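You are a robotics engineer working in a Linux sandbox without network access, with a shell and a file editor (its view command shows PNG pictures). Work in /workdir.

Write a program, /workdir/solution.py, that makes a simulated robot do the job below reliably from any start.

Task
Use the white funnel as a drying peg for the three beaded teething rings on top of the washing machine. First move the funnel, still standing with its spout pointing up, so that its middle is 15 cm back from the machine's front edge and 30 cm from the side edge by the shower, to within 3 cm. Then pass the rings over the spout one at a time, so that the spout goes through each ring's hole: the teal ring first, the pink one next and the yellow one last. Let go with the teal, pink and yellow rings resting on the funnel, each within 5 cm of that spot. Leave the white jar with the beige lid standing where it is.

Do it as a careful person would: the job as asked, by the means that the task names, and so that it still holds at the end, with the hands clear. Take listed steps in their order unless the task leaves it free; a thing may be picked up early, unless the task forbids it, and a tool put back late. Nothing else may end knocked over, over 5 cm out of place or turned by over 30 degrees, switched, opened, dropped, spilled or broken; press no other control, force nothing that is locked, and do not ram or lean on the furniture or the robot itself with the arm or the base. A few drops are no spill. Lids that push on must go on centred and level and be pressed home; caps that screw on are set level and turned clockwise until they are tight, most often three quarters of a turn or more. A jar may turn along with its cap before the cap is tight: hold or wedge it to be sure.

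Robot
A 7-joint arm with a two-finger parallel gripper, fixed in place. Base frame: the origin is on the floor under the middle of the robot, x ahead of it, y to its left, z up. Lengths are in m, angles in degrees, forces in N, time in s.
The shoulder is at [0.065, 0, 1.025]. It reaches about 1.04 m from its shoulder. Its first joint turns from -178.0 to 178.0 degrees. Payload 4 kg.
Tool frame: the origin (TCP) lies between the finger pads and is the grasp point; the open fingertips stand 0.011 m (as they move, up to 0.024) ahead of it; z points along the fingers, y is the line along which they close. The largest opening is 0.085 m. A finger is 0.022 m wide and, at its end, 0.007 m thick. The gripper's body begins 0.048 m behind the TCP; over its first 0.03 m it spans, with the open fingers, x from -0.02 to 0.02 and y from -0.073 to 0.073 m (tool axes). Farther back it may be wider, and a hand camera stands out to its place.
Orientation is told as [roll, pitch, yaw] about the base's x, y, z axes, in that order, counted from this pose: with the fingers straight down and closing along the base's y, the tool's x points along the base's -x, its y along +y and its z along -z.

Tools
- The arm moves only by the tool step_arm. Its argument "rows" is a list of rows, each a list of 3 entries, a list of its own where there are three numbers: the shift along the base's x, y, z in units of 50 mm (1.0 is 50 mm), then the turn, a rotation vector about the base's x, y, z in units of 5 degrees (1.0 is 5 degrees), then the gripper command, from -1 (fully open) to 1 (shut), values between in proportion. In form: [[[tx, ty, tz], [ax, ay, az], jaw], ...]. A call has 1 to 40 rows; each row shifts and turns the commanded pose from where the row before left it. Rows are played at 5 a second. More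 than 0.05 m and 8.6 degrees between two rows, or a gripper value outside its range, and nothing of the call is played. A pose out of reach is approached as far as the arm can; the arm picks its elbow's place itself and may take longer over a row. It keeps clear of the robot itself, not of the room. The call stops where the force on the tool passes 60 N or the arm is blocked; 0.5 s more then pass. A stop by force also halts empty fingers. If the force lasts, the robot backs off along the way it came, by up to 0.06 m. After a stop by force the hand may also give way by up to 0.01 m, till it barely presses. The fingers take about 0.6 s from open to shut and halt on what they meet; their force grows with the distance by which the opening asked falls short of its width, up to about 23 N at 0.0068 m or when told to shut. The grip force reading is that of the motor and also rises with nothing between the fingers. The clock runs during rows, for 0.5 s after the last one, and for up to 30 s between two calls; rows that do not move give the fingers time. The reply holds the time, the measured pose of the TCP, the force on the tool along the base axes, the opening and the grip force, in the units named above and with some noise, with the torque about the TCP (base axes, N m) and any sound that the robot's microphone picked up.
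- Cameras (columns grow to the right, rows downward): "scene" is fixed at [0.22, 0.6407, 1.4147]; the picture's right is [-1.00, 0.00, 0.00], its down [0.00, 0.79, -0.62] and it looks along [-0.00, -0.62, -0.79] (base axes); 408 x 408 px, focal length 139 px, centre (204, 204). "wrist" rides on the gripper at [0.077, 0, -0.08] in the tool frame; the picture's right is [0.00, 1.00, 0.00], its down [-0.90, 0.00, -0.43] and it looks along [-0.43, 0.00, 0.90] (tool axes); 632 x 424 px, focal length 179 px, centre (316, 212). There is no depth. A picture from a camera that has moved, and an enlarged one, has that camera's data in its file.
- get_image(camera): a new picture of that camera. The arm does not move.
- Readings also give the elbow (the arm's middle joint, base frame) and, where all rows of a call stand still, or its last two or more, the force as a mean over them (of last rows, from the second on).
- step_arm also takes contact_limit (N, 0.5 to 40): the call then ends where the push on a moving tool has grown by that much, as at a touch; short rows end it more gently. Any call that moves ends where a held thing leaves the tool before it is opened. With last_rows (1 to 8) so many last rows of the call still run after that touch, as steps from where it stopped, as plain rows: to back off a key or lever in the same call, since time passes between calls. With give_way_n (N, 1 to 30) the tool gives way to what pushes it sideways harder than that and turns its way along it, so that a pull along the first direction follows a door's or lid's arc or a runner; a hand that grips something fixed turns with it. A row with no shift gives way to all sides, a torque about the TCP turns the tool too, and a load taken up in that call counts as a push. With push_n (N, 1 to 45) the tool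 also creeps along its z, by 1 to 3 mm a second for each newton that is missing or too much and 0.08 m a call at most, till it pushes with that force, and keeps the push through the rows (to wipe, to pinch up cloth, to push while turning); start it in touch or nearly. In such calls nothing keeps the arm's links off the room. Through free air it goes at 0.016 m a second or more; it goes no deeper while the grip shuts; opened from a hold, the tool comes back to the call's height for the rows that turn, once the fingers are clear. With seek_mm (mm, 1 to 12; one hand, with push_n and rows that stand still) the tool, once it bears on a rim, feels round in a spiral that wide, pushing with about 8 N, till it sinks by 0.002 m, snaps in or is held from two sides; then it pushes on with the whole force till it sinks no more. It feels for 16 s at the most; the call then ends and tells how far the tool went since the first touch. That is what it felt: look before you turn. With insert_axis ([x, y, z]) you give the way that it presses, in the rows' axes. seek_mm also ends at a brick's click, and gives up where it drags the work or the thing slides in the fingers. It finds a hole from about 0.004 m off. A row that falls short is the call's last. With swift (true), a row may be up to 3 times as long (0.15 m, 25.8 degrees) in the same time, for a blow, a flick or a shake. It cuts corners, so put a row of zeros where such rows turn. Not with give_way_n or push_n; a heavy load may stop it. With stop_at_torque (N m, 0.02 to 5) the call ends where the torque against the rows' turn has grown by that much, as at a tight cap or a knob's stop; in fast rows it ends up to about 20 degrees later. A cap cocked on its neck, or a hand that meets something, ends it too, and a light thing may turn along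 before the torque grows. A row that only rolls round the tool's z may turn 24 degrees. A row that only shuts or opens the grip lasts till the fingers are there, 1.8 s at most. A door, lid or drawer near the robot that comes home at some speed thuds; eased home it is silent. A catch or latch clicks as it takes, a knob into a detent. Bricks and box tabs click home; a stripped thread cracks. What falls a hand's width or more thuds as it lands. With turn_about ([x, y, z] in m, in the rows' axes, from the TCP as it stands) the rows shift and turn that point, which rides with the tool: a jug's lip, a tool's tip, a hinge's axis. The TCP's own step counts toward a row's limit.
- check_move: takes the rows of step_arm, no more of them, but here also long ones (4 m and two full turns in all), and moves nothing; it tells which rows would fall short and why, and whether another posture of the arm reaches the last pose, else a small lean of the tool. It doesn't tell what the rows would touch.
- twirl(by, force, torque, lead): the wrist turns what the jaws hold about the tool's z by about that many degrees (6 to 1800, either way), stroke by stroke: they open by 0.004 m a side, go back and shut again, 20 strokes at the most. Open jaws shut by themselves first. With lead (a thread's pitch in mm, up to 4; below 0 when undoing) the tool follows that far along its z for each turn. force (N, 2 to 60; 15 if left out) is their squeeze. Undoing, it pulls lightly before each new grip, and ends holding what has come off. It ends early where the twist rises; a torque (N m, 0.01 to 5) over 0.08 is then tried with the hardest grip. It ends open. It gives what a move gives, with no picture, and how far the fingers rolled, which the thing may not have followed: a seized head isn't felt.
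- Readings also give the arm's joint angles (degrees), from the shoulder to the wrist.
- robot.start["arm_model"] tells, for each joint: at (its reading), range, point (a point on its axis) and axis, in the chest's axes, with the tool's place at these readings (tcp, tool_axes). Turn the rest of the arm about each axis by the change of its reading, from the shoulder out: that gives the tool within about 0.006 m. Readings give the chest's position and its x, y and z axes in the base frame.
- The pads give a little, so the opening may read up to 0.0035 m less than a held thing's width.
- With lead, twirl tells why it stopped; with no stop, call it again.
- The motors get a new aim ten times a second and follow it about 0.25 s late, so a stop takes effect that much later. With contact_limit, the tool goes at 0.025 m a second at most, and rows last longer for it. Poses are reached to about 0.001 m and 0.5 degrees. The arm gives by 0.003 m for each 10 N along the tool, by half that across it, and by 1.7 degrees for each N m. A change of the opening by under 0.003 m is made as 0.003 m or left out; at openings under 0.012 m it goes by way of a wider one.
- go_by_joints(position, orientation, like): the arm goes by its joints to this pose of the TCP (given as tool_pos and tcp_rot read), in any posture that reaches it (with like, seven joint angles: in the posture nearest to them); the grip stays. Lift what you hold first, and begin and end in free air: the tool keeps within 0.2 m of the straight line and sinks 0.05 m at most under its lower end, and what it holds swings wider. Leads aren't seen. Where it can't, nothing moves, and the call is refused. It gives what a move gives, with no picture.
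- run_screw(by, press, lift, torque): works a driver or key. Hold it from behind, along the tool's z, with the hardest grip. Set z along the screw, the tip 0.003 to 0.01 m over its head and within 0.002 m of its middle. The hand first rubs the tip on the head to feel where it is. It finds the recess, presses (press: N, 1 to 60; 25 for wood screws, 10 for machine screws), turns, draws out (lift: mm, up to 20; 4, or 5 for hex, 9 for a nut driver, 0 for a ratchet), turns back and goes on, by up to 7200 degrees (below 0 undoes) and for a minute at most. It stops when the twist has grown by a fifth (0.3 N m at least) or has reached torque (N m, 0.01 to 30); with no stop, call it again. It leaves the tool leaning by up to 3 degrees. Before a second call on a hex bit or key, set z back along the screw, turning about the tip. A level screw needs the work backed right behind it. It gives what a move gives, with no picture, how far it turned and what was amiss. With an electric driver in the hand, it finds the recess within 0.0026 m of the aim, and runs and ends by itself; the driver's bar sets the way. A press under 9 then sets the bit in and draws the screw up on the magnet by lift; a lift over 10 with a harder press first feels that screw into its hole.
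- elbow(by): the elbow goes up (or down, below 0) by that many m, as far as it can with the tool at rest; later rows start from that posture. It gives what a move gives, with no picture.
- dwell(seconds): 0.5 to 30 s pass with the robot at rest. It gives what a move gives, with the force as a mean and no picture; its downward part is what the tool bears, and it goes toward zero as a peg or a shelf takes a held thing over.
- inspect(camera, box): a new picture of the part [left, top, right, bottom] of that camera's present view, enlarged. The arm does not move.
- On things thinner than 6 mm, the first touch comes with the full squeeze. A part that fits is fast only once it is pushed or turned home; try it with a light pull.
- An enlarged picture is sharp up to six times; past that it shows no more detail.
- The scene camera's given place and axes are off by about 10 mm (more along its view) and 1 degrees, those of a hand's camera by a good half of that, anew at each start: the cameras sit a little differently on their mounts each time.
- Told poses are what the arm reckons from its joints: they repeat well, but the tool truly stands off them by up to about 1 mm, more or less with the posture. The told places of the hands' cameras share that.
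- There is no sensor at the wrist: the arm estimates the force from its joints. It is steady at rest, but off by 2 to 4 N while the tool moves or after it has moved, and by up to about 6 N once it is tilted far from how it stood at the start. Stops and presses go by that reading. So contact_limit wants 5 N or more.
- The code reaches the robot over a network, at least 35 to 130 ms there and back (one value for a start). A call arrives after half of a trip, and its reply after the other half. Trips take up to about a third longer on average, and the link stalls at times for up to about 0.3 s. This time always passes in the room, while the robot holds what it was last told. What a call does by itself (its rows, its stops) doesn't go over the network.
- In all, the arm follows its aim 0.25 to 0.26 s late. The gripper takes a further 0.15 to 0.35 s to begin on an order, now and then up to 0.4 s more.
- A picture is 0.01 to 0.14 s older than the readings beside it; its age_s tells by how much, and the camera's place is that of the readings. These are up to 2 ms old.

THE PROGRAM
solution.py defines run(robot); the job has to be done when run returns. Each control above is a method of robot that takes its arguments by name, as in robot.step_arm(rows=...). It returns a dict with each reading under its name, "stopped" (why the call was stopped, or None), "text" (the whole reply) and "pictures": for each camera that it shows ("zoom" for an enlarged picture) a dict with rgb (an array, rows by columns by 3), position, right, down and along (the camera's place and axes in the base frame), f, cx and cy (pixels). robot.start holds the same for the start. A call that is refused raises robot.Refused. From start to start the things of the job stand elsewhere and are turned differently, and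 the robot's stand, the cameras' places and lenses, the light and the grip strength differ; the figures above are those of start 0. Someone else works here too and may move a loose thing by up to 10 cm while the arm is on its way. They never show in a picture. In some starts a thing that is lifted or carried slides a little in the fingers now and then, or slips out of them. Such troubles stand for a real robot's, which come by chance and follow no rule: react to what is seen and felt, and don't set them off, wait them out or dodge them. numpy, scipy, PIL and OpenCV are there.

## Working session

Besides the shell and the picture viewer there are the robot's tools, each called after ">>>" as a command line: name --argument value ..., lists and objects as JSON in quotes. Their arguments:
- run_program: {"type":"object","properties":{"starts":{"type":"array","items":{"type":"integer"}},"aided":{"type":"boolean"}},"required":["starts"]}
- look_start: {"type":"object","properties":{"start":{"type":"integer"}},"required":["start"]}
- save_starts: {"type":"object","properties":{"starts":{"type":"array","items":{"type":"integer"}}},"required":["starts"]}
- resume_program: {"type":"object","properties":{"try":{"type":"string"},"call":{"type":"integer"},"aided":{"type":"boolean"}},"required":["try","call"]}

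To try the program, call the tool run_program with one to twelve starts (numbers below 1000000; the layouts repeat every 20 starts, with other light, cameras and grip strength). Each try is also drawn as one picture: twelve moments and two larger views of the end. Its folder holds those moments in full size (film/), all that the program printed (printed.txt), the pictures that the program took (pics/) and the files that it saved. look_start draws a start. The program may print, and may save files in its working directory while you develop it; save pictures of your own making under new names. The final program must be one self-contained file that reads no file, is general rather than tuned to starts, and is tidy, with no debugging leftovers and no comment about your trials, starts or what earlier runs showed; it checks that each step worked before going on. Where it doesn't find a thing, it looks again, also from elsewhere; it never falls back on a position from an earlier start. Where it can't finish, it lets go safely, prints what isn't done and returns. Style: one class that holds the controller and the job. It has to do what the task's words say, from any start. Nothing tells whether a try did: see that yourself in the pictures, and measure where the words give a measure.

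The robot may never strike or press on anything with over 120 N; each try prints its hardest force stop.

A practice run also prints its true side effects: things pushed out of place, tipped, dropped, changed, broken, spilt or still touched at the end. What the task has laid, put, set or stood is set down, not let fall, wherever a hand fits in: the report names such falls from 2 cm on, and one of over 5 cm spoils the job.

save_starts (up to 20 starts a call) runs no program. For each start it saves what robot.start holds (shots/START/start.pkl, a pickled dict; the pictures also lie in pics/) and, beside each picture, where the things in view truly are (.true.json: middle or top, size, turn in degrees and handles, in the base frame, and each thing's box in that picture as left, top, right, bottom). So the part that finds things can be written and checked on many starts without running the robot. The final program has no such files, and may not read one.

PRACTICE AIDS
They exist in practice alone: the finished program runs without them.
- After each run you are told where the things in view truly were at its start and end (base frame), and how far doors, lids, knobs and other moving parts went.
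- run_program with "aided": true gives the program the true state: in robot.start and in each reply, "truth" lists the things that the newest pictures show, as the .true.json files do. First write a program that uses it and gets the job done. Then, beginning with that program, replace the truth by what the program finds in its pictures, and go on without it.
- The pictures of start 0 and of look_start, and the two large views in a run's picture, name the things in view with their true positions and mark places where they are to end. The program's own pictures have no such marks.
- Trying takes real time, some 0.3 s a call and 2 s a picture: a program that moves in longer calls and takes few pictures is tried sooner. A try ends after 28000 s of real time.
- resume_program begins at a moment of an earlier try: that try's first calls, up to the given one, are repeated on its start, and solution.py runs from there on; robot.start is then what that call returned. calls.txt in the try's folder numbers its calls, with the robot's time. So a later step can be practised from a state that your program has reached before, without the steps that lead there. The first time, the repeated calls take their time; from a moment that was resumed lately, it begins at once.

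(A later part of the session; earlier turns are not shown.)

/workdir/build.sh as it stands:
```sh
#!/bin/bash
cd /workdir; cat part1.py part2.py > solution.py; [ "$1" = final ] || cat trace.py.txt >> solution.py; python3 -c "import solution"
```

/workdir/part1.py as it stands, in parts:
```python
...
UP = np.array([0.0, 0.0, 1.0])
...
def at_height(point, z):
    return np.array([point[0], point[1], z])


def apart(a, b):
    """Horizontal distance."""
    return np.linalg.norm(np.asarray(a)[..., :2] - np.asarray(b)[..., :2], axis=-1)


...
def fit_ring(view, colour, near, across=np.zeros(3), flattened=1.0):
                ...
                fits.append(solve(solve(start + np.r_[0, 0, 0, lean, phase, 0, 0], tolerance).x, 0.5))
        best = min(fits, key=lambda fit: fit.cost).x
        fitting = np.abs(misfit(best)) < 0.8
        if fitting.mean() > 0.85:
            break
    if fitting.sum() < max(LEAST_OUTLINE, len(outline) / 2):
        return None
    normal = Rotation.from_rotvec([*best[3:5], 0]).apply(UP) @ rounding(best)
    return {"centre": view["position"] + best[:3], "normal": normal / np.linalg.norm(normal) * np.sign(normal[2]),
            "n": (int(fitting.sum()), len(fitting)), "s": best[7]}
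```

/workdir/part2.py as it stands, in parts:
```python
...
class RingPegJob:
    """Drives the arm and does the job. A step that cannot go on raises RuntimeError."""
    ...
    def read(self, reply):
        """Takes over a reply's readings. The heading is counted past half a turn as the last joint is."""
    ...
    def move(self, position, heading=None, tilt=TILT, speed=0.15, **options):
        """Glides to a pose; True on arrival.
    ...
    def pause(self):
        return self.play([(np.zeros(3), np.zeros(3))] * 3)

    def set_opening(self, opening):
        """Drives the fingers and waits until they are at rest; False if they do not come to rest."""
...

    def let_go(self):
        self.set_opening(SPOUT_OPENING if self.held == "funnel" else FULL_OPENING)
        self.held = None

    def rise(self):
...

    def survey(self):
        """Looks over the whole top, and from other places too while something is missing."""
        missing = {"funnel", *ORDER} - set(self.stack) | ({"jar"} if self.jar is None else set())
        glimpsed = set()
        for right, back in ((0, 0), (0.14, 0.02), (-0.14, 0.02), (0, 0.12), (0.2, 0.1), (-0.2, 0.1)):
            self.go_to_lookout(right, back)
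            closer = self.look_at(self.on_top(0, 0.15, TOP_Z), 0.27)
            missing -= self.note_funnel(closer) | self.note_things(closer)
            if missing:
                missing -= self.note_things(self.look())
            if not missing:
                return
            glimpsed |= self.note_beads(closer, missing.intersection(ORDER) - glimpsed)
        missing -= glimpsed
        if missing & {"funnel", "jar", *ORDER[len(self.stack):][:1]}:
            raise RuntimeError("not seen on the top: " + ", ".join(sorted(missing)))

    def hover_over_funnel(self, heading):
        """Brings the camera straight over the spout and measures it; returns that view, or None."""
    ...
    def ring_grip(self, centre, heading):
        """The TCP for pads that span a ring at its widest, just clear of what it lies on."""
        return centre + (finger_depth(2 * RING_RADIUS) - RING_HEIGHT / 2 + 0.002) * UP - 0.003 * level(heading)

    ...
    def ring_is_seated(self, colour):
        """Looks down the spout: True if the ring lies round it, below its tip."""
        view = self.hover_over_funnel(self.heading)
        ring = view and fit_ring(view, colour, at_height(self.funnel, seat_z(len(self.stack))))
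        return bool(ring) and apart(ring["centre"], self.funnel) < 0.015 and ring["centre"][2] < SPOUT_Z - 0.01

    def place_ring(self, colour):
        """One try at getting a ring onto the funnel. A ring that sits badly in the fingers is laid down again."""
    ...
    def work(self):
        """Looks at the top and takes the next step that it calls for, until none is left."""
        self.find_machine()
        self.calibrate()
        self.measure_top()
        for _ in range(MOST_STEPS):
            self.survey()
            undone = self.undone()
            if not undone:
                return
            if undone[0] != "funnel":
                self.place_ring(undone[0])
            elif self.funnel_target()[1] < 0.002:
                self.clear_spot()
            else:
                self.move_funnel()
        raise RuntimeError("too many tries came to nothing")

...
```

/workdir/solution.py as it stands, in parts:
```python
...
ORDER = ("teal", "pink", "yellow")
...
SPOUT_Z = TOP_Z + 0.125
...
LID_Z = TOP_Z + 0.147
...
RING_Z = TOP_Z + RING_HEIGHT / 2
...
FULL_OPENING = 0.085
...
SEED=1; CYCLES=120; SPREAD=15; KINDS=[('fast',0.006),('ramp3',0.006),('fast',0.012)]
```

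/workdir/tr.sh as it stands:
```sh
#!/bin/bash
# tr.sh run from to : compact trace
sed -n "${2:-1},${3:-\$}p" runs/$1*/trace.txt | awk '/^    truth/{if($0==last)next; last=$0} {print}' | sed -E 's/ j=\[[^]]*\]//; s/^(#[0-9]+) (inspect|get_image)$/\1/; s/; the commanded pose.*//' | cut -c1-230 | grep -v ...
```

```bash
cd /workdir && cat > exp_release3.py.txt <<'E'


def run(robot):
    job = RingPegJob.__new__(RingPegJob)
    job.robot = robot; job.held = None; job.opening = 0.0
    job.read(robot.start)
    rng = np.random.default_rng(SEED)
    z = [0, 0, 0]
    def truth():
        r = robot.get_image(camera="wrist")['truth']
        f = [t for t in r if t['name'] == 'funnel'][0]
        rs = sorted([t for t in r if t['name'] == 'teething ring'], key=lambda t: t['centre'][2])
        return np.array(f['centre']), np.array(rs[-1]['centre']), rs[-1], rs[-2], f
    def jaws(ws):
        job.read(robot.step_arm(rows=[[z, z, 1 - 2 * w / 0.085] for w in ws])); job.opening = ws[-1]
    def release(kind):
        w = job.width
        if kind == 'fast': jaws([0.085] * 3)
        if kind == 'ramp3': jaws(list(np.arange(w - 0.006, 0.072, 0.003)) + [0.085] * 3)
        if kind == 'two': jaws([0.058] * 4 + [0.085] * 3)
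    release('ramp3')
    h0 = job.heading
    out = {}
    f, g, G, P, F = truth()
    for i in range(CYCLES):
        kind, lift = KINDS[i % len(KINDS)]
        if g[2] < 0.945 or g[2] > 0.96 or apart(f, g) > 0.015: print('ring lost', i, f, g); break
        h = h0 + (G['yaw'] - h0 + 30) % 60 - 30
        if apart(g, job.position) > 0.012:
            job.move(at_height(job.position, 1.02)); job.move(at_height(job.ring_grip(g, h), 1.02), h)
        job.move(job.ring_grip(g, h) + 0.004 * UP, h, speed=0.06)
        job.opening = 0.061; job.pause()
        job.move(job.position + 0.012 * UP, h, speed=0.05)
        job.opening = 0.0; job.pause()
        h = h0 + rng.uniform(-SPREAD, SPREAD)
        job.move(job.position + 0.004 * UP, h); job.pause()
        f, g, G, P, F = truth()
        if job.width < 0.035 or g[2] < 0.958:
            print('regrip failed', i, job.width); job.set_opening(0.085); f, g, G, P, F = truth(); continue
        job.move(job.position + at_height(f - g + rng.normal(0, 0.0007, 3), 0.952 + lift - g[2]), h, speed=0.035)
        w = job.width
        release(kind)
        f2, g2, G2, P2, F2 = truth()
        out.setdefault((kind, lift), []).append((round(1000 * apart(f, f2)), round(1000 * apart(f2, g2)), round(1000 * apart(P['centre'], P2['centre'])), round((h - P['yaw'] + 30) % 60 - 30), round(1000 * w)))
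        f, g, G = f2, g2, G2
    for k, v in out.items():
        print(k, len(v), 'events (funnel, ring off, lower ring, phase, w):', [e for e in v if e[0] > 1 or e[1] > 3 or e[2] > 2], 'w>48:', sum(e[4] > 48 for e in v))
E
cat part1.py part2.py exp_release3.py.txt > solution.py; echo "SEED=1; CYCLES=120; SPREAD=15; KINDS=[('fast',0.006),('ramp3',0.006),('fast',0.012)]" >> solution.py; python3 -c "import solution"
```

```text
(no output)
```

>>> resume_program --try "027_start307" --call 120 --aided true

```text
start 307: the program ran to its end; ended at 221 s after 32 calls; force stops 0; side effects: teether tipped; picture: runs/032_start307/film.png
truly, at the start (base frame, m): funnel middle [0.651, 0.183, 0.912], turned -141.0 degrees; washer top top [0.5, 0.363, 0.85], turned -45.0 degrees; teething ring middle [0.271, 0.493, 0.858], turned 129.0 degrees; teething ring middle [0.406, 0.498, 0.858], turned -78.0 degrees; teething ring middle [0.338, 0.373, 0.858], turned 157.0 degrees; scent bead jar middle [0.714, 0.324, 0.917], turned -38.0 degrees; washer temperature button middle [0.484, 0.156, 0.758], slid to -0.0 (shut 0.0, open 0.003); washer program dial middle [0.377, 0.24, 0.783], turned to 0.0 degrees (shut 0.0, open 310.0); washer start button middle [0.564, 0.076, 0.758], slid to -0.0 (shut 0.0, open 0.003)
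truly, at the end (base frame, m): funnel middle [0.489, 0.353, 0.912], turned 158.0 degrees; teething ring middle [0.487, 0.351, 0.918], turned -35.0 degrees; teething ring middle [0.48, 0.35, 0.935], turned -173.0 degrees; teething ring middle [0.499, 0.342, 0.969], turned 76.0 degrees; scent bead jar middle [0.714, 0.324, 0.917], turned -38.0 degrees; washer program dial middle [0.377, 0.24, 0.783], turned to 0.0 degrees (shut 0.0, open 310.0); toilet roll middle [0.697, 0.55, 0.929], turned 6.0 degrees; toilet roll middle [0.702, 0.552, 1.027], turned 53.0 degrees; toilet roll middle [0.618, 0.636, 0.929], turned -88.0 degrees; toilet roll middle [0.615, 0.629, 1.027], turned -41.0 degrees; toilet roll middle [0.778, 0.467, 0.929], turned 100.0 degrees; toilet roll middle [0.78, 0.466, 1.027], turned 147.0 degrees; toilet roll middle [0.712, 0.542, 1.172], turned -25.0 degrees; toilet roll middle [0.526, 0.723, 0.929], turned -135.0 degrees; toilet roll middle [0.609, 0.636, 1.172], turned -72.0 degrees; toilet roll middle [0.866, 0.388, 0.929], turned -166.0 degrees
truly, parts that move: washer temperature button slides from 0 (shut) to 3 (open) mm: -0 at the start, -0 to -0 on the way, -0 at the end; washer program dial turns from 0 (shut) to 310 (open) degrees: 0 at the start, 0 to 0 on the way, 0 at the end; washer start button slides from 0 (shut) to 3 (open) mm: -0 at the start, -0 to -0 on the way, -0 at the end
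ring lost 3 [0.489 0.353 0.912] [0.499 0.342 0.969]
('fast', 0.006) 1 events (funnel, ring off, lower ring, phase, w): [] w>48: 0
('ramp3', 0.006) 1 events (funnel, ring off, lower ring, phase, w): [] w>48: 0
('fast', 0.012) 1 events (funnel, ring off, lower ring, phase, w): [(13, 15, 12, -11, 41)] w>48: 0
```

```bash
cd /workdir && tail -14 runs/032_start307/calls.txt | tr '\n' ';'; ls runs/032_start307/pics | grep png | tr '\n' ' '; python3 - <<'E'
from PIL import Image
import glob
fs=sorted(glob.glob('/workdir/runs/032_start307/pics/*wrist.png'))[-4:]
M=Image.new('RGB',(1200,900))
for i,f in enumerate(fs): M.paste(Image.open(f).crop((216,150,416,300)).resize((600,450),Image.LANCZOS),(i%2*600,i//2*450))
M.save('/workdir/v/a.png'); print(fs)
E
```

```text
139 199.1 s get_image;140 200.3 s step_arm;141 205.5 s step_arm;142 205.6 s get_image;143 206.7 s step_arm;144 208.3 s step_arm;145 209.5 s step_arm;146 211.7 s step_arm;147 212.9 s step_arm;148 214.2 s step_arm;149 214.3 s get_image;150 218.1 s step_arm;151 220.8 s step_arm;152 221.0 s get_image;147_wrist.png 155_wrist.png 158_wrist.png 166_wrist.png 170_wrist.png 177_wrist.png 181_wrist.png ['/workdir/runs/032_start307/pics/166_wrist.png', '/workdir/runs/032_start307/pics/170_wrist.png', '/workdir/runs/032_start307/pics/177_wrist.png', '/workdir/runs/032_start307/pics/181_wrist.png']
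```

View /workdir/v/a.png

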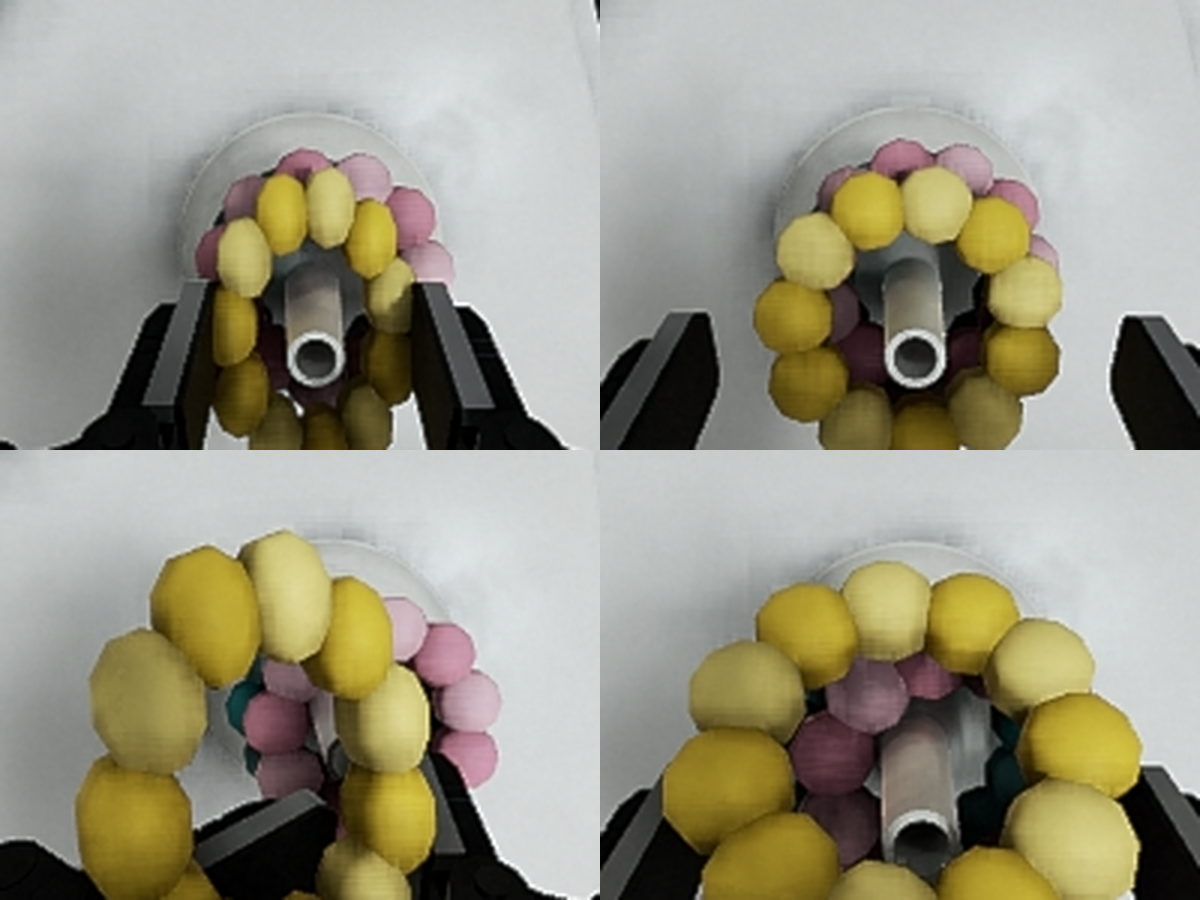

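```bash
cd /workdir && cat > exp4.txt <<'E'
def run(robot):
    def show(tag):
        r = robot.get_image(camera="wrist")
        print(tag, [(t['centre'], t['yaw'], t.get('tilt')) for t in r['truth'] if t['name'] in ('funnel', 'teething ring')])
    def step(rows):
        r = robot.step_arm(rows=rows); print(r['width'], r['grasp_force'], r['wrist_force'], r['stopped'], end=' ')
    z = [0, 0, 0]
    step([[[s / 100 for s in SHIFT], z, 1]] * 2 + [[z, z, 1]]); show('before')
    step([[z, z, -1]] * 3); show('after')
E
(cat exp4.txt; echo "SHIFT=[0,0,0]") > solution.py
```

```text
(no output)
```

>>> resume_program --try "027_start307" --call 120 --aided true

```text
start 307: the program ran to its end; ended at 179 s after 4 calls; force stops 0; side effects: none; picture: runs/033_start307/film.png
truly, at the start (base frame, m): funnel middle [0.651, 0.183, 0.912], turned -141.0 degrees; washer top top [0.5, 0.363, 0.85], turned -45.0 degrees; teething ring middle [0.271, 0.493, 0.858], turned 129.0 degrees; teething ring middle [0.406, 0.498, 0.858], turned -78.0 degrees; teething ring middle [0.338, 0.373, 0.858], turned 157.0 degrees; scent bead jar middle [0.714, 0.324, 0.917], turned -38.0 degrees; washer temperature button middle [0.484, 0.156, 0.758], slid to -0.0 (shut 0.0, open 0.003); washer program dial middle [0.377, 0.24, 0.783], turned to 0.0 degrees (shut 0.0, open 310.0); washer start button middle [0.564, 0.076, 0.758], slid to -0.0 (shut 0.0, open 0.003)
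truly, at the end (base frame, m): funnel middle [0.5, 0.36, 0.912], turned -140.0 degrees; teething ring middle [0.499, 0.361, 0.918], turned 0.0 degrees; teething ring middle [0.499, 0.36, 0.936], turned -176.0 degrees; teething ring middle [0.499, 0.36, 0.953], turned 64.0 degrees; scent bead jar middle [0.714, 0.324, 0.917], turned -38.0 degrees; jar lid middle [0.714, 0.324, 0.991], turned -38.0 degrees; washer program dial middle [0.377, 0.24, 0.783], turned to 0.0 degrees (shut 0.0, open 310.0); toilet roll middle [0.697, 0.55, 0.929], turned 6.0 degrees; toilet roll middle [0.702, 0.552, 1.027], turned 53.0 degrees; toilet roll middle [0.615, 0.629, 1.027], turned -41.0 degrees; toilet roll middle [0.778, 0.467, 0.929], turned 100.0 degrees; toilet roll middle [0.618, 0.636, 0.929], turned -88.0 degrees; toilet roll middle [0.78, 0.466, 1.027], turned 147.0 degrees; toilet roll middle [0.712, 0.542, 1.172], turned -25.0 degrees; toilet roll middle [0.609, 0.636, 1.172], turned -72.0 degrees; toilet roll middle [0.526, 0.723, 0.929], turned -135.0 degrees
truly, parts that move: washer temperature button slides from 0 (shut) to 3 (open) mm: -0 at the start, -0 to -0 on the way, -0 at the end; washer program dial turns from 0 (shut) to 310 (open) degrees: 0 at the start, 0 to 0 on the way, 0 at the end; washer start button slides from 0 (shut) to 3 (open) mm: -0 at the start, -0 to -0 on the way, -0 at the end
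0.0439 31.1 [-0.8, -0.1, 1.3] None before [([0.5, 0.36, 0.912], -140.0, 0), ([0.499, 0.361, 0.918], 1.0, 4), ([0.499, 0.36, 0.936], -176.0, 4), ([0.5, 0.36, 0.958], 62.0, 0)]
0.0851 0.1 [-0.8, 0.8, 1.3] None after [([0.5, 0.36, 0.912], -140.0, 0), ([0.499, 0.361, 0.918], 0.0, 4), ([0.499, 0.36, 0.936], -176.0, 4), ([0.499, 0.36, 0.953], 64.0, 4)]
```

```bash
cd /workdir && (cat exp4.txt; echo "SHIFT=[0,0,-5]") > solution.py
```

```text
(no output)
```

>>> resume_program --try "027_start307" --call 120 --aided true

```text
start 307: the program ran to its end; ended at 179 s after 4 calls; force stops 0; side effects: none; picture: runs/034_start307/film.png
truly, at the start (base frame, m): funnel middle [0.651, 0.183, 0.912], turned -141.0 degrees; washer top top [0.5, 0.363, 0.85], turned -45.0 degrees; teething ring middle [0.271, 0.493, 0.858], turned 129.0 degrees; teething ring middle [0.406, 0.498, 0.858], turned -78.0 degrees; teething ring middle [0.338, 0.373, 0.858], turned 157.0 degrees; scent bead jar middle [0.714, 0.324, 0.917], turned -38.0 degrees; washer temperature button middle [0.484, 0.156, 0.758], slid to -0.0 (shut 0.0, open 0.003); washer program dial middle [0.377, 0.24, 0.783], turned to 0.0 degrees (shut 0.0, open 310.0); washer start button middle [0.564, 0.076, 0.758], slid to -0.0 (shut 0.0, open 0.003)
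truly, at the end (base frame, m): funnel middle [0.499, 0.362, 0.912], turned -140.0 degrees; teething ring middle [0.499, 0.362, 0.918], turned -3.0 degrees; teething ring middle [0.499, 0.36, 0.935], turned -179.0 degrees; teething ring middle [0.499, 0.36, 0.952], turned 62.0 degrees; scent bead jar middle [0.714, 0.324, 0.917], turned -38.0 degrees; jar lid middle [0.714, 0.324, 0.991], turned -38.0 degrees; washer program dial middle [0.377, 0.24, 0.783], turned to 0.0 degrees (shut 0.0, open 310.0); toilet roll middle [0.697, 0.55, 0.929], turned 6.0 degrees; toilet roll middle [0.702, 0.552, 1.027], turned 53.0 degrees; toilet roll middle [0.615, 0.629, 1.027], turned -41.0 degrees; toilet roll middle [0.778, 0.467, 0.929], turned 100.0 degrees; toilet roll middle [0.618, 0.636, 0.929], turned -88.0 degrees; toilet roll middle [0.78, 0.466, 1.027], turned 147.0 degrees; toilet roll middle [0.712, 0.542, 1.172], turned -25.0 degrees; toilet roll middle [0.609, 0.636, 1.172], turned -72.0 degrees; toilet roll middle [0.526, 0.723, 0.929], turned -135.0 degrees
truly, parts that move: washer temperature button slides from 0 (shut) to 3 (open) mm: -0 at the start, -0 to -0 on the way, -0 at the end; washer program dial turns from 0 (shut) to 310 (open) degrees: 0 at the start, 0 to 0 on the way, 0 at the end; washer start button slides from 0 (shut) to 3 (open) mm: -0 at the start, -0 to -0 on the way, -0 at the end
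0.0439 31.1 [-0.1, -0.7, 0.8] None before [([0.499, 0.362, 0.912], -140.0, 0), ([0.498, 0.362, 0.918], -3.0, 1), ([0.499, 0.36, 0.935], -179.0, 1), ([0.499, 0.36, 0.953], 62.0, 1)]
0.0851 0.0 [0.0, -0.5, 0.8] None after [([0.499, 0.362, 0.912], -140.0, 0), ([0.499, 0.362, 0.918], -3.0, 0), ([0.499, 0.36, 0.935], -179.0, 0), ([0.499, 0.36, 0.952], 62.0, 0)]
```

```bash
cd /workdir && (cat exp4.txt; echo "SHIFT=[0,0,5]") > solution.py
```

```text
(no output)
```

>>> resume_program --try "027_start307" --call 120 --aided true

```text
start 307: the program ran to its end; ended at 179 s after 4 calls; force stops 0; side effects: none; picture: runs/035_start307/film.png
truly, at the start (base frame, m): funnel middle [0.651, 0.183, 0.912], turned -141.0 degrees; washer top top [0.5, 0.363, 0.85], turned -45.0 degrees; teething ring middle [0.271, 0.493, 0.858], turned 129.0 degrees; teething ring middle [0.406, 0.498, 0.858], turned -78.0 degrees; teething ring middle [0.338, 0.373, 0.858], turned 157.0 degrees; scent bead jar middle [0.714, 0.324, 0.917], turned -38.0 degrees; washer temperature button middle [0.484, 0.156, 0.758], slid to -0.0 (shut 0.0, open 0.003); washer program dial middle [0.377, 0.24, 0.783], turned to 0.0 degrees (shut 0.0, open 310.0); washer start button middle [0.564, 0.076, 0.758], slid to -0.0 (shut 0.0, open 0.003)
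truly, at the end (base frame, m): funnel middle [0.5, 0.36, 0.912], turned -140.0 degrees; teething ring middle [0.499, 0.361, 0.918], turned 0.0 degrees; teething ring middle [0.499, 0.36, 0.936], turned -176.0 degrees; teething ring middle [0.499, 0.36, 0.953], turned 64.0 degrees; scent bead jar middle [0.714, 0.324, 0.917], turned -38.0 degrees; jar lid middle [0.714, 0.324, 0.991], turned -38.0 degrees; washer program dial middle [0.377, 0.24, 0.783], turned to 0.0 degrees (shut 0.0, open 310.0); toilet roll middle [0.697, 0.55, 0.929], turned 6.0 degrees; toilet roll middle [0.702, 0.552, 1.027], turned 53.0 degrees; toilet roll middle [0.615, 0.629, 1.027], turned -41.0 degrees; toilet roll middle [0.778, 0.467, 0.929], turned 100.0 degrees; toilet roll middle [0.78, 0.466, 1.027], turned 147.0 degrees; toilet roll middle [0.618, 0.636, 0.929], turned -88.0 degrees; toilet roll middle [0.712, 0.542, 1.172], turned -25.0 degrees; toilet roll middle [0.609, 0.636, 1.172], turned -72.0 degrees; toilet roll middle [0.526, 0.723, 0.929], turned -135.0 degrees
truly, parts that move: washer temperature button slides from 0 (shut) to 3 (open) mm: -0 at the start, -0 to -0 on the way, -0 at the end; washer program dial turns from 0 (shut) to 310 (open) degrees: 0 at the start, 0 to 0 on the way, 0 at the end; washer start button slides from 0 (shut) to 3 (open) mm: -0 at the start, -0 to -0 on the way, -0 at the end
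0.0439 31.1 [-0.4, -0.2, -0.4] None before [([0.5, 0.36, 0.912], -140.0, 0), ([0.499, 0.361, 0.918], 1.0, 4), ([0.499, 0.36, 0.936], -176.0, 4), ([0.5, 0.36, 0.963], 62.0, 0)]
0.0851 0.0 [-0.3, 1.2, 0.5] None after [([0.5, 0.36, 0.912], -140.0, 0), ([0.499, 0.361, 0.918], 0.0, 4), ([0.499, 0.36, 0.936], -176.0, 4), ([0.499, 0.36, 0.953], 64.0, 4)]
```

```bash
cd /workdir && cat > exp5.txt <<'E'
import time
def run(robot):
    z = [0, 0, 0]
    time.sleep(WAIT)
    r = robot.step_arm(rows=[[z, z, -1]] * 3)
    r = robot.get_image(camera="wrist")
    print([(t['centre'], t['yaw'], t.get('tilt')) for t in r['truth'] if t['name'] in ('funnel', 'teething ring')])
E
(cat exp5.txt; echo "WAIT=0.25") > solution.py
```

```text
(no output)
```

>>> resume_program --try "027_start307" --call 120 --aided true

```text
start 307: the program ran to its end; ended at 178 s after 2 calls; force stops 0; side effects: none; picture: runs/036_start307/film.png
truly, at the start (base frame, m): funnel middle [0.651, 0.183, 0.912], turned -141.0 degrees; washer top top [0.5, 0.363, 0.85], turned -45.0 degrees; teething ring middle [0.271, 0.493, 0.858], turned 129.0 degrees; teething ring middle [0.406, 0.498, 0.858], turned -78.0 degrees; teething ring middle [0.338, 0.373, 0.858], turned 157.0 degrees; scent bead jar middle [0.714, 0.324, 0.917], turned -38.0 degrees; washer temperature button middle [0.484, 0.156, 0.758], slid to -0.0 (shut 0.0, open 0.003); washer program dial middle [0.377, 0.24, 0.783], turned to 0.0 degrees (shut 0.0, open 310.0); washer start button middle [0.564, 0.076, 0.758], slid to -0.0 (shut 0.0, open 0.003)
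truly, at the end (base frame, m): funnel middle [0.5, 0.36, 0.912], turned -140.0 degrees; teething ring middle [0.499, 0.361, 0.918], turned 0.0 degrees; teething ring middle [0.499, 0.36, 0.936], turned -176.0 degrees; teething ring middle [0.499, 0.36, 0.953], turned 64.0 degrees; scent bead jar middle [0.714, 0.324, 0.917], turned -38.0 degrees; jar lid middle [0.714, 0.324, 0.991], turned -38.0 degrees; washer program dial middle [0.377, 0.24, 0.783], turned to 0.0 degrees (shut 0.0, open 310.0); toilet roll middle [0.697, 0.55, 0.929], turned 6.0 degrees; toilet roll middle [0.702, 0.552, 1.027], turned 53.0 degrees; toilet roll middle [0.615, 0.629, 1.027], turned -41.0 degrees; toilet roll middle [0.778, 0.467, 0.929], turned 100.0 degrees; toilet roll middle [0.78, 0.466, 1.027], turned 147.0 degrees; toilet roll middle [0.618, 0.636, 0.929], turned -88.0 degrees; toilet roll middle [0.712, 0.542, 1.172], turned -25.0 degrees; toilet roll middle [0.609, 0.636, 1.172], turned -72.0 degrees; toilet roll middle [0.526, 0.723, 0.929], turned -135.0 degrees
truly, parts that move: washer temperature button slides from 0 (shut) to 3 (open) mm: -0 at the start, -0 to -0 on the way, -0 at the end; washer program dial turns from 0 (shut) to 310 (open) degrees: 0 at the start, 0 to 0 on the way, 0 at the end; washer start button slides from 0 (shut) to 3 (open) mm: -0 at the start, -0 to -0 on the way, -0 at the end
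[([0.5, 0.36, 0.912], -140.0, 0), ([0.499, 0.361, 0.918], 0.0, 4), ([0.499, 0.36, 0.936], -176.0, 4), ([0.499, 0.36, 0.953], 64.0, 4)]
```

```bash
cd /workdir && (cat exp5.txt; echo "WAIT=0.6") > solution.py
```

```text
(no output)
```

>>> resume_program --try "027_start307" --call 120 --aided true

```text
start 307: the program ran to its end; ended at 178 s after 2 calls; force stops 0; side effects: none; picture: runs/037_start307/film.png
truly, at the start (base frame, m): funnel middle [0.651, 0.183, 0.912], turned -141.0 degrees; washer top top [0.5, 0.363, 0.85], turned -45.0 degrees; teething ring middle [0.271, 0.493, 0.858], turned 129.0 degrees; teething ring middle [0.406, 0.498, 0.858], turned -78.0 degrees; teething ring middle [0.338, 0.373, 0.858], turned 157.0 degrees; scent bead jar middle [0.714, 0.324, 0.917], turned -38.0 degrees; washer temperature button middle [0.484, 0.156, 0.758], slid to -0.0 (shut 0.0, open 0.003); washer program dial middle [0.377, 0.24, 0.783], turned to 0.0 degrees (shut 0.0, open 310.0); washer start button middle [0.564, 0.076, 0.758], slid to -0.0 (shut 0.0, open 0.003)
truly, at the end (base frame, m): funnel middle [0.5, 0.36, 0.912], turned -140.0 degrees; teething ring middle [0.499, 0.361, 0.918], turned 0.0 degrees; teething ring middle [0.499, 0.36, 0.936], turned -176.0 degrees; teething ring middle [0.499, 0.36, 0.953], turned 64.0 degrees; scent bead jar middle [0.714, 0.324, 0.917], turned -38.0 degrees; jar lid middle [0.714, 0.324, 0.991], turned -38.0 degrees; washer program dial middle [0.377, 0.24, 0.783], turned to 0.0 degrees (shut 0.0, open 310.0); toilet roll middle [0.697, 0.55, 0.929], turned 6.0 degrees; toilet roll middle [0.702, 0.552, 1.027], turned 53.0 degrees; toilet roll middle [0.615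, 0.629, 1.027], turned -41.0 degrees; toilet roll middle [0.778, 0.467, 0.929], turned 100.0 degrees; toilet roll middle [0.78, 0.466, 1.027], turned 147.0 degrees; toilet roll middle [0.618, 0.636, 0.929], turned -88.0 degrees; toilet roll middle [0.712, 0.542, 1.172], turned -25.0 degrees; toilet roll middle [0.609, 0.636, 1.172], turned -72.0 degrees; toilet roll middle [0.526, 0.723, 0.929], turned -135.0 degrees
truly, parts that move: washer temperature button slides from 0 (shut) to 3 (open) mm: -0 at the start, -0 to -0 on the way, -0 at the end; washer program dial turns from 0 (shut) to 310 (open) degrees: 0 at the start, 0 to 0 on the way, 0 at the end; washer start button slides from 0 (shut) to 3 (open) mm: -0 at the start, -0 to -0 on the way, -0 at the end
[([0.5, 0.36, 0.912], -140.0, 0), ([0.499, 0.361, 0.918], 0.0, 4), ([0.499, 0.36, 0.936], -176.0, 4), ([0.499, 0.36, 0.953], 64.0, 4)]
```

```bash
cd /workdir && (cat exp5.txt; echo "WAIT=2.5") > solution.py
```

```text
(no output)
```

>>> resume_program --try "027_start307" --call 120 --aided true

```text
start 307: the program ran to its end; ended at 180 s after 2 calls; force stops 0; side effects: none; picture: runs/038_start307/film.png
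truly, at the start (base frame, m): funnel middle [0.651, 0.183, 0.912], turned -141.0 degrees; washer top top [0.5, 0.363, 0.85], turned -45.0 degrees; teething ring middle [0.271, 0.493, 0.858], turned 129.0 degrees; teething ring middle [0.406, 0.498, 0.858], turned -78.0 degrees; teething ring middle [0.338, 0.373, 0.858], turned 157.0 degrees; scent bead jar middle [0.714, 0.324, 0.917], turned -38.0 degrees; washer temperature button middle [0.484, 0.156, 0.758], slid to -0.0 (shut 0.0, open 0.003); washer program dial middle [0.377, 0.24, 0.783], turned to 0.0 degrees (shut 0.0, open 310.0); washer start button middle [0.564, 0.076, 0.758], slid to -0.0 (shut 0.0, open 0.003)
truly, at the end (base frame, m): funnel middle [0.5, 0.36, 0.912], turned -140.0 degrees; teething ring middle [0.499, 0.361, 0.918], turned 0.0 degrees; teething ring middle [0.499, 0.36, 0.936], turned -176.0 degrees; teething ring middle [0.499, 0.36, 0.953], turned 64.0 degrees; scent bead jar middle [0.714, 0.324, 0.917], turned -38.0 degrees; jar lid middle [0.714, 0.324, 0.991], turned -38.0 degrees; washer program dial middle [0.377, 0.24, 0.783], turned to 0.0 degrees (shut 0.0, open 310.0); toilet roll middle [0.697, 0.55, 0.929], turned 6.0 degrees; toilet roll middle [0.702, 0.552, 1.027], turned 53.0 degrees; toilet roll middle [0.615, 0.629, 1.027], turned -41.0 degrees; toilet roll middle [0.778, 0.467, 0.929], turned 100.0 degrees; toilet roll middle [0.78, 0.466, 1.027], turned 147.0 degrees; toilet roll middle [0.618, 0.636, 0.929], turned -88.0 degrees; toilet roll middle [0.712, 0.542, 1.172], turned -25.0 degrees; toilet roll middle [0.609, 0.636, 1.172], turned -72.0 degrees; toilet roll middle [0.526, 0.723, 0.929], turned -135.0 degrees
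truly, parts that move: washer temperature button slides from 0 (shut) to 3 (open) mm: -0 at the start, -0 to -0 on the way, -0 at the end; washer program dial turns from 0 (shut) to 310 (open) degrees: 0 at the start, 0 to 0 on the way, 0 at the end; washer start button slides from 0 (shut) to 3 (open) mm: -0 at the start, -0 to -0 on the way, -0 at the end
[([0.5, 0.36, 0.912], -140.0, 0), ([0.499, 0.361, 0.918], 0.0, 4), ([0.499, 0.36, 0.936], -176.0, 4), ([0.499, 0.36, 0.953], 64.0, 4)]
```

```bash
cd /workdir && python3 - <<'E'
s=open('part2.py').read()
def rep(a,b):
    global s
    assert s.count(a)==1,(s.count(a),a)
    s=s.replace(a,b)
rep('''    def let_go(self):
''','''    def let_go(self):
        """Lets the hand come to rest, then opens it."""
        self.pause()
''')
rep('''    def survey(self):
        """Looks over the whole top, and from other places too while something is missing."""
        missing = {"funnel", *ORDER} - set(self.stack) | ({"jar"} if self.jar is None else set())
        glimpsed = set()
''','''    def survey(self, wanted):
        """Looks over the whole top, and from other places too while one of the wanted things is missing."""
        missing, glimpsed = set(wanted), set()
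''')
rep('''        view = self.hover_over_funnel(self.heading)
        ring = view and''','''        view = self.hover_over_funnel(self.heading)
        if view is None:
            self.survey({"funnel"})
            view = self.hover_over_funnel(self.back)
        ring = view and''')
rep('''            self.survey()
''','''            self.survey({"funnel", *ORDER} - set(self.stack) | ({"jar"} if self.jar is None else set()))
''')
open('part2.py','w').write(s)
E
cat > exp6.txt <<'E'


def _resume(robot):
    job = RingPegJob.__new__(RingPegJob)
    job.robot = robot; job.held = None; job.opening = FULL_OPENING
    job.lens = robot.get_image(camera="wrist")["pictures"]["wrist"]
    job.read(robot.dwell(seconds=0.5))
    job.mount = np.array([-0.0021, -0.0034, -0.0015, -0.0009, 0.0075, 0.0067]); job.front = np.array([0.3914, 0.2544, 0.85]); job.back = 44.21
    job.jar = np.array([0.714, 0.324, LID_Z]); job.funnel = np.array([0.4999, 0.3595, SPOUT_Z]); job.stack = ['teal', 'pink']; job.loose = {'yellow': np.array([0.338, 0.373, RING_Z])}
    if job.ring_is_seated('yellow'):
        job.stack.append('yellow'); del job.loose['yellow']
    job.find_machine = job.calibrate = job.measure_top = lambda: None
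    job.run()
_run = _resume
E
./build.sh; cat exp6.txt >> solution.py; cat runs/028_start307/calls.txt | tail -10 | tr '\n' ';'
```

```text
120 175.1 s step_arm;121 175.2 s get_image;122 177.2 s step_arm;123 177.4 s get_image;124 178.6 s step_arm;125 178.7 s get_image;126 180.3 s step_arm;127 180.5 s get_image;128 181.7 s step_arm;129 181.8 s get_image;
```

>>> resume_program --try "028_start307" --call 124 --aided true

```text
start 307: the program ran to its end; ended at 217 s after 32 calls; force stops 0; side effects: none; picture: runs/039_start307/film.png
truly, at the start (base frame, m): funnel middle [0.651, 0.183, 0.912], turned -141.0 degrees; washer top top [0.5, 0.363, 0.85], turned -45.0 degrees; teething ring middle [0.271, 0.493, 0.858], turned 129.0 degrees; teething ring middle [0.406, 0.498, 0.858], turned -78.0 degrees; teething ring middle [0.338, 0.373, 0.858], turned 157.0 degrees; scent bead jar middle [0.714, 0.324, 0.917], turned -38.0 degrees; washer temperature button middle [0.484, 0.156, 0.758], slid to -0.0 (shut 0.0, open 0.003); washer program dial middle [0.377, 0.24, 0.783], turned to 0.0 degrees (shut 0.0, open 310.0); washer start button middle [0.564, 0.076, 0.758], slid to -0.0 (shut 0.0, open 0.003)
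truly, at the end (base frame, m): funnel middle [0.499, 0.358, 0.912], turned -94.0 degrees; teething ring middle [0.502, 0.359, 0.918], turned 14.0 degrees; teething ring middle [0.5, 0.358, 0.936], turned -166.0 degrees; teething ring middle [0.506, 0.352, 0.952], turned 94.0 degrees; scent bead jar middle [0.714, 0.324, 0.917], turned -38.0 degrees; jar lid middle [0.714, 0.324, 0.991], turned -38.0 degrees; washer program dial middle [0.377, 0.24, 0.783], turned to 0.0 degrees (shut 0.0, open 310.0); toilet roll middle [0.712, 0.542, 1.172], turned -25.0 degrees; toilet roll middle [0.609, 0.636, 1.172], turned -72.0 degrees
truly, parts that move: washer temperature button slides from 0 (shut) to 3 (open) mm: -0 at the start, -0 to -0 on the way, -0 at the end; washer program dial turns from 0 (shut) to 310 (open) degrees: 0 at the start, 0 to 0 on the way, 0 at the end; washer start button slides from 0 (shut) to 3 (open) mm: -0 at the start, -0 to -0 on the way, -0 at the end
Done: the funnel is 1 mm from its spot and bears the rings in the order teal, pink, yellow.
```

```bash
cd /workdir && ./tr.sh 039 1 90 | grep -vE '^(note_|best_h|tip_over|carry)' | cut -c1-170
```

```text
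    truth funn[0.545, 0.332, 0.912]/0 teet[0.549, 0.333, 0.918]/9 teet[0.547, 0.332, 0.936]/9 teet[0.552, 0.326, 0.952]/9
#2 t=179.8 n=0 [0.4998, 0.3592, 0.9745] [0.0, 19.8, 123.5] F[-0.9, -0.8, 1.0] w=0.0851 g=0.0  
#3 t=181.3 n=4 [0.4996, 0.3586, 1.0367] [0.0, 19.8, 123.4] F[-1.0, 1.4, 0.4] w=0.0851 g=0.1  
#4 t=182.5 n=3 [0.4751, 0.397, 1.0468] [-0.1, 20.0, 123.5] F[0.2, -0.9, 0.8] w=0.0851 g=0.0  
spot_spout([0.4999, 0.3595, 0.975], 0.04) -> None
#6 t=187.7 n=22 [0.3912, 0.2543, 1.1804] [-0.2, 20.2, -136.0] F[1.7, 0.3, 0.1] w=0.0851 g=0.1  
spot_funnel() -> ([0.5452, 0.3315, 0.975], 0.8648)
survey({'funnel'}) -> None
#8 t=190.4 n=0 [0.5136, 0.2997, 1.0671] [0.3, 20.0, -135.7] F[0.6, -0.5, 1.4] w=0.0851 g=0.1  
#9 t=191.4 n=2 [0.5124, 0.3, 1.0468] [-0.2, 20.0, -135.9] F[0.2, -0.7, 1.0] w=0.0851 g=0.2  
spot_spout([0.5452, 0.3315, 0.975], 0.04) -> [0.5455, 0.3324, 0.975]
fit_ring(yellow, [0.5455, 0.3324, 0.952]) -> {centre=[0.5528, 0.3256, 0.9541] normal=[0.1596, 0.0238, 0.9869] n=(285, 285) s=1}
ring_is_seated(yellow) -> True
#11 t=194.0 n=8 [0.3917, 0.2547, 1.1801] [-0.2, 20.0, -135.9] F[1.6, -0.3, 0.4] w=0.0851 g=0.1  
spot_funnel() -> ([0.5452, 0.3315, 0.975], 0.8032)
survey({'funnel'}) -> None
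funnel_target() -> ([0.4989, 0.359, 0.975], 0.1144)
#13 t=195.9 n=0 [0.5099, 0.3043, 1.0663] [0.2, 19.9, -142.8] F[0.1, 0.0, 1.0] w=0.0851 g=0.0  
#14 t=197.0 n=2 [0.5092, 0.3036, 1.0474] [-0.3, 20.0, -143.0] F[0.3, 0.7, 1.3] w=0.0851 g=0.1  
spot_spout([0.5452, 0.3315, 0.975], 0.04) -> [0.5455, 0.3324, 0.975]
funnel_target() -> ([0.4989, 0.359, 0.975], 0.1091)
#17 t=199.2 n=6 [0.5407, 0.3291, 1.015] [0.3, 20.0, -143.3] F[-1.5, -0.7, 0.5] w=0.0452 g=0.0  
spot_ring(yellow) -> ([0.5505, 0.3264, 0.952], 0.9273)
see_top_ring() -> True
#19 t=201.2 n=5c [0.5404, 0.3294, 0.9911] [-0.3, 19.9, -143.0] F[-0.1, -0.5, 2.6] w=0.0452 g=0.1  
spot_ring(yellow) -> ([0.5515, 0.3254, 0.952], 0.8546)
see_top_ring() -> True
#21 t=203.2 n=3 [0.5405, 0.3293, 0.9915] [-0.3, 19.9, -143.0] F[-0.3, -0.8, 2.6] w=0.0151 g=32.7  
#22 t=204.4 n=3 [0.5405, 0.3293, 0.9915] [-0.3, 19.9, -143.0] F[-0.5, -0.7, 2.7] w=0.0151 g=33.2  
funnel_route([0.4989, 0.359, 0.975]) -> (0.008, [0.5222, 0.3457, 0.975])
#23 t=205.4 n=2 [0.5408, 0.3284, 0.9988] [0.3, 19.9, -142.8] F[-1.1, 0.1, -0.7] w=0.0151 g=33.0  
#24 t=206.9 n=4 [0.5175, 0.3417, 0.9998] [-0.4, 20.4, -143.1] F[-0.2, -1.3, -1.2] w=0.0148 g=32.6  
#25 t=208.3 n=4 [0.4945, 0.3556, 0.9996] [0.2, 19.9, -142.9] F[0.5, 0.0, -1.0] w=0.0148 g=33.0  
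#26 t=209.5 n=3c [0.4942, 0.3549, 0.9919] [0.1, 20.1, -143.0] F[0.3, -0.2, 1.7] w=0.0148 g=33.0  
#27 t=210.7 n=3 [0.4941, 0.3549, 0.9919] [0.1, 20.1, -143.0] F[0.5, -0.1, 2.2] w=0.0148 g=32.7  
#28 t=212.3 n=3 [0.4943, 0.3548, 0.9909] [0.1, 20.1, -143.0] F[0.0, 0.3, 2.0] w=0.0448 g=0.1  
#29 t=213.6 n=3 [0.4943, 0.3548, 0.9908] [0.1, 20.1, -143.0] F[-0.2, 0.3, 1.8] w=0.0448 g=0.2  
move_funnel() -> None
#30 t=214.8 n=3 [0.4938, 0.3559, 1.037] [0.1, 20.1, -143.0] F[-0.7, -1.2, 1.1] w=0.0448 g=0.0  
#31 t=217.0 n=8 [0.3913, 0.2539, 1.1795] [-0.1, 19.9, -135.9] F[-0.8, 0.9, 1.2] w=0.0848 g=0.0  
    truth funn[0.499, 0.358, 0.912]/0 teet[0.502, 0.359, 0.918]/9 teet[0.5, 0.358, 0.936]/9 teet[0.506, 0.352, 0.952]/9
spot_funnel() -> ([0.4989, 0.3576, 0.975], 0.8852)
survey({'funnel'}) -> None
```

```bash
cd /workdir && python3 - <<'E'
s=open('part1.py').read()
a='''np.sign(normal[2]),
            "n": (int(fitting.sum()), len(fitting)), "s": best[7]}'''
assert s.count(a)==1
s=s.replace(a,'np.sign(normal[2])}')
open('part1.py','w').write(s)
E
./build.sh final; python3 - <<'E'
import re,ast
s=open('/workdir/solution.py').read()
t=ast.parse(s)
names=[n.name for n in ast.walk(t) if isinstance(n,ast.FunctionDef)]+[x.id for n in t.body if isinstance(n,ast.Assign) for tt in n.targets for x in ast.walk(tt) if isinstance(x,ast.Name)]
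print('unused',[n for n in names if len(re.findall(r'\b'+n+r'\b',s))<2])
for f in ast.walk(t):
    if isinstance(f,ast.FunctionDef):
        used={x.id for x in ast.walk(f) if isinstance(x,ast.Name) and isinstance(x.ctx,ast.Load)}
        st={x.id for x in ast.walk(f) if isinstance(x,ast.Name) and isinstance(x.ctx,ast.Store)}|{a.arg for a in f.args.args}
        if st-used-{'_','self'}: print(f.name,st-used-{'_'})
print(len(s.split('\n')),max(map(len,s.split('\n'))))
E
./build.sh
```

```text
unused ['__init__']
1053 119
```

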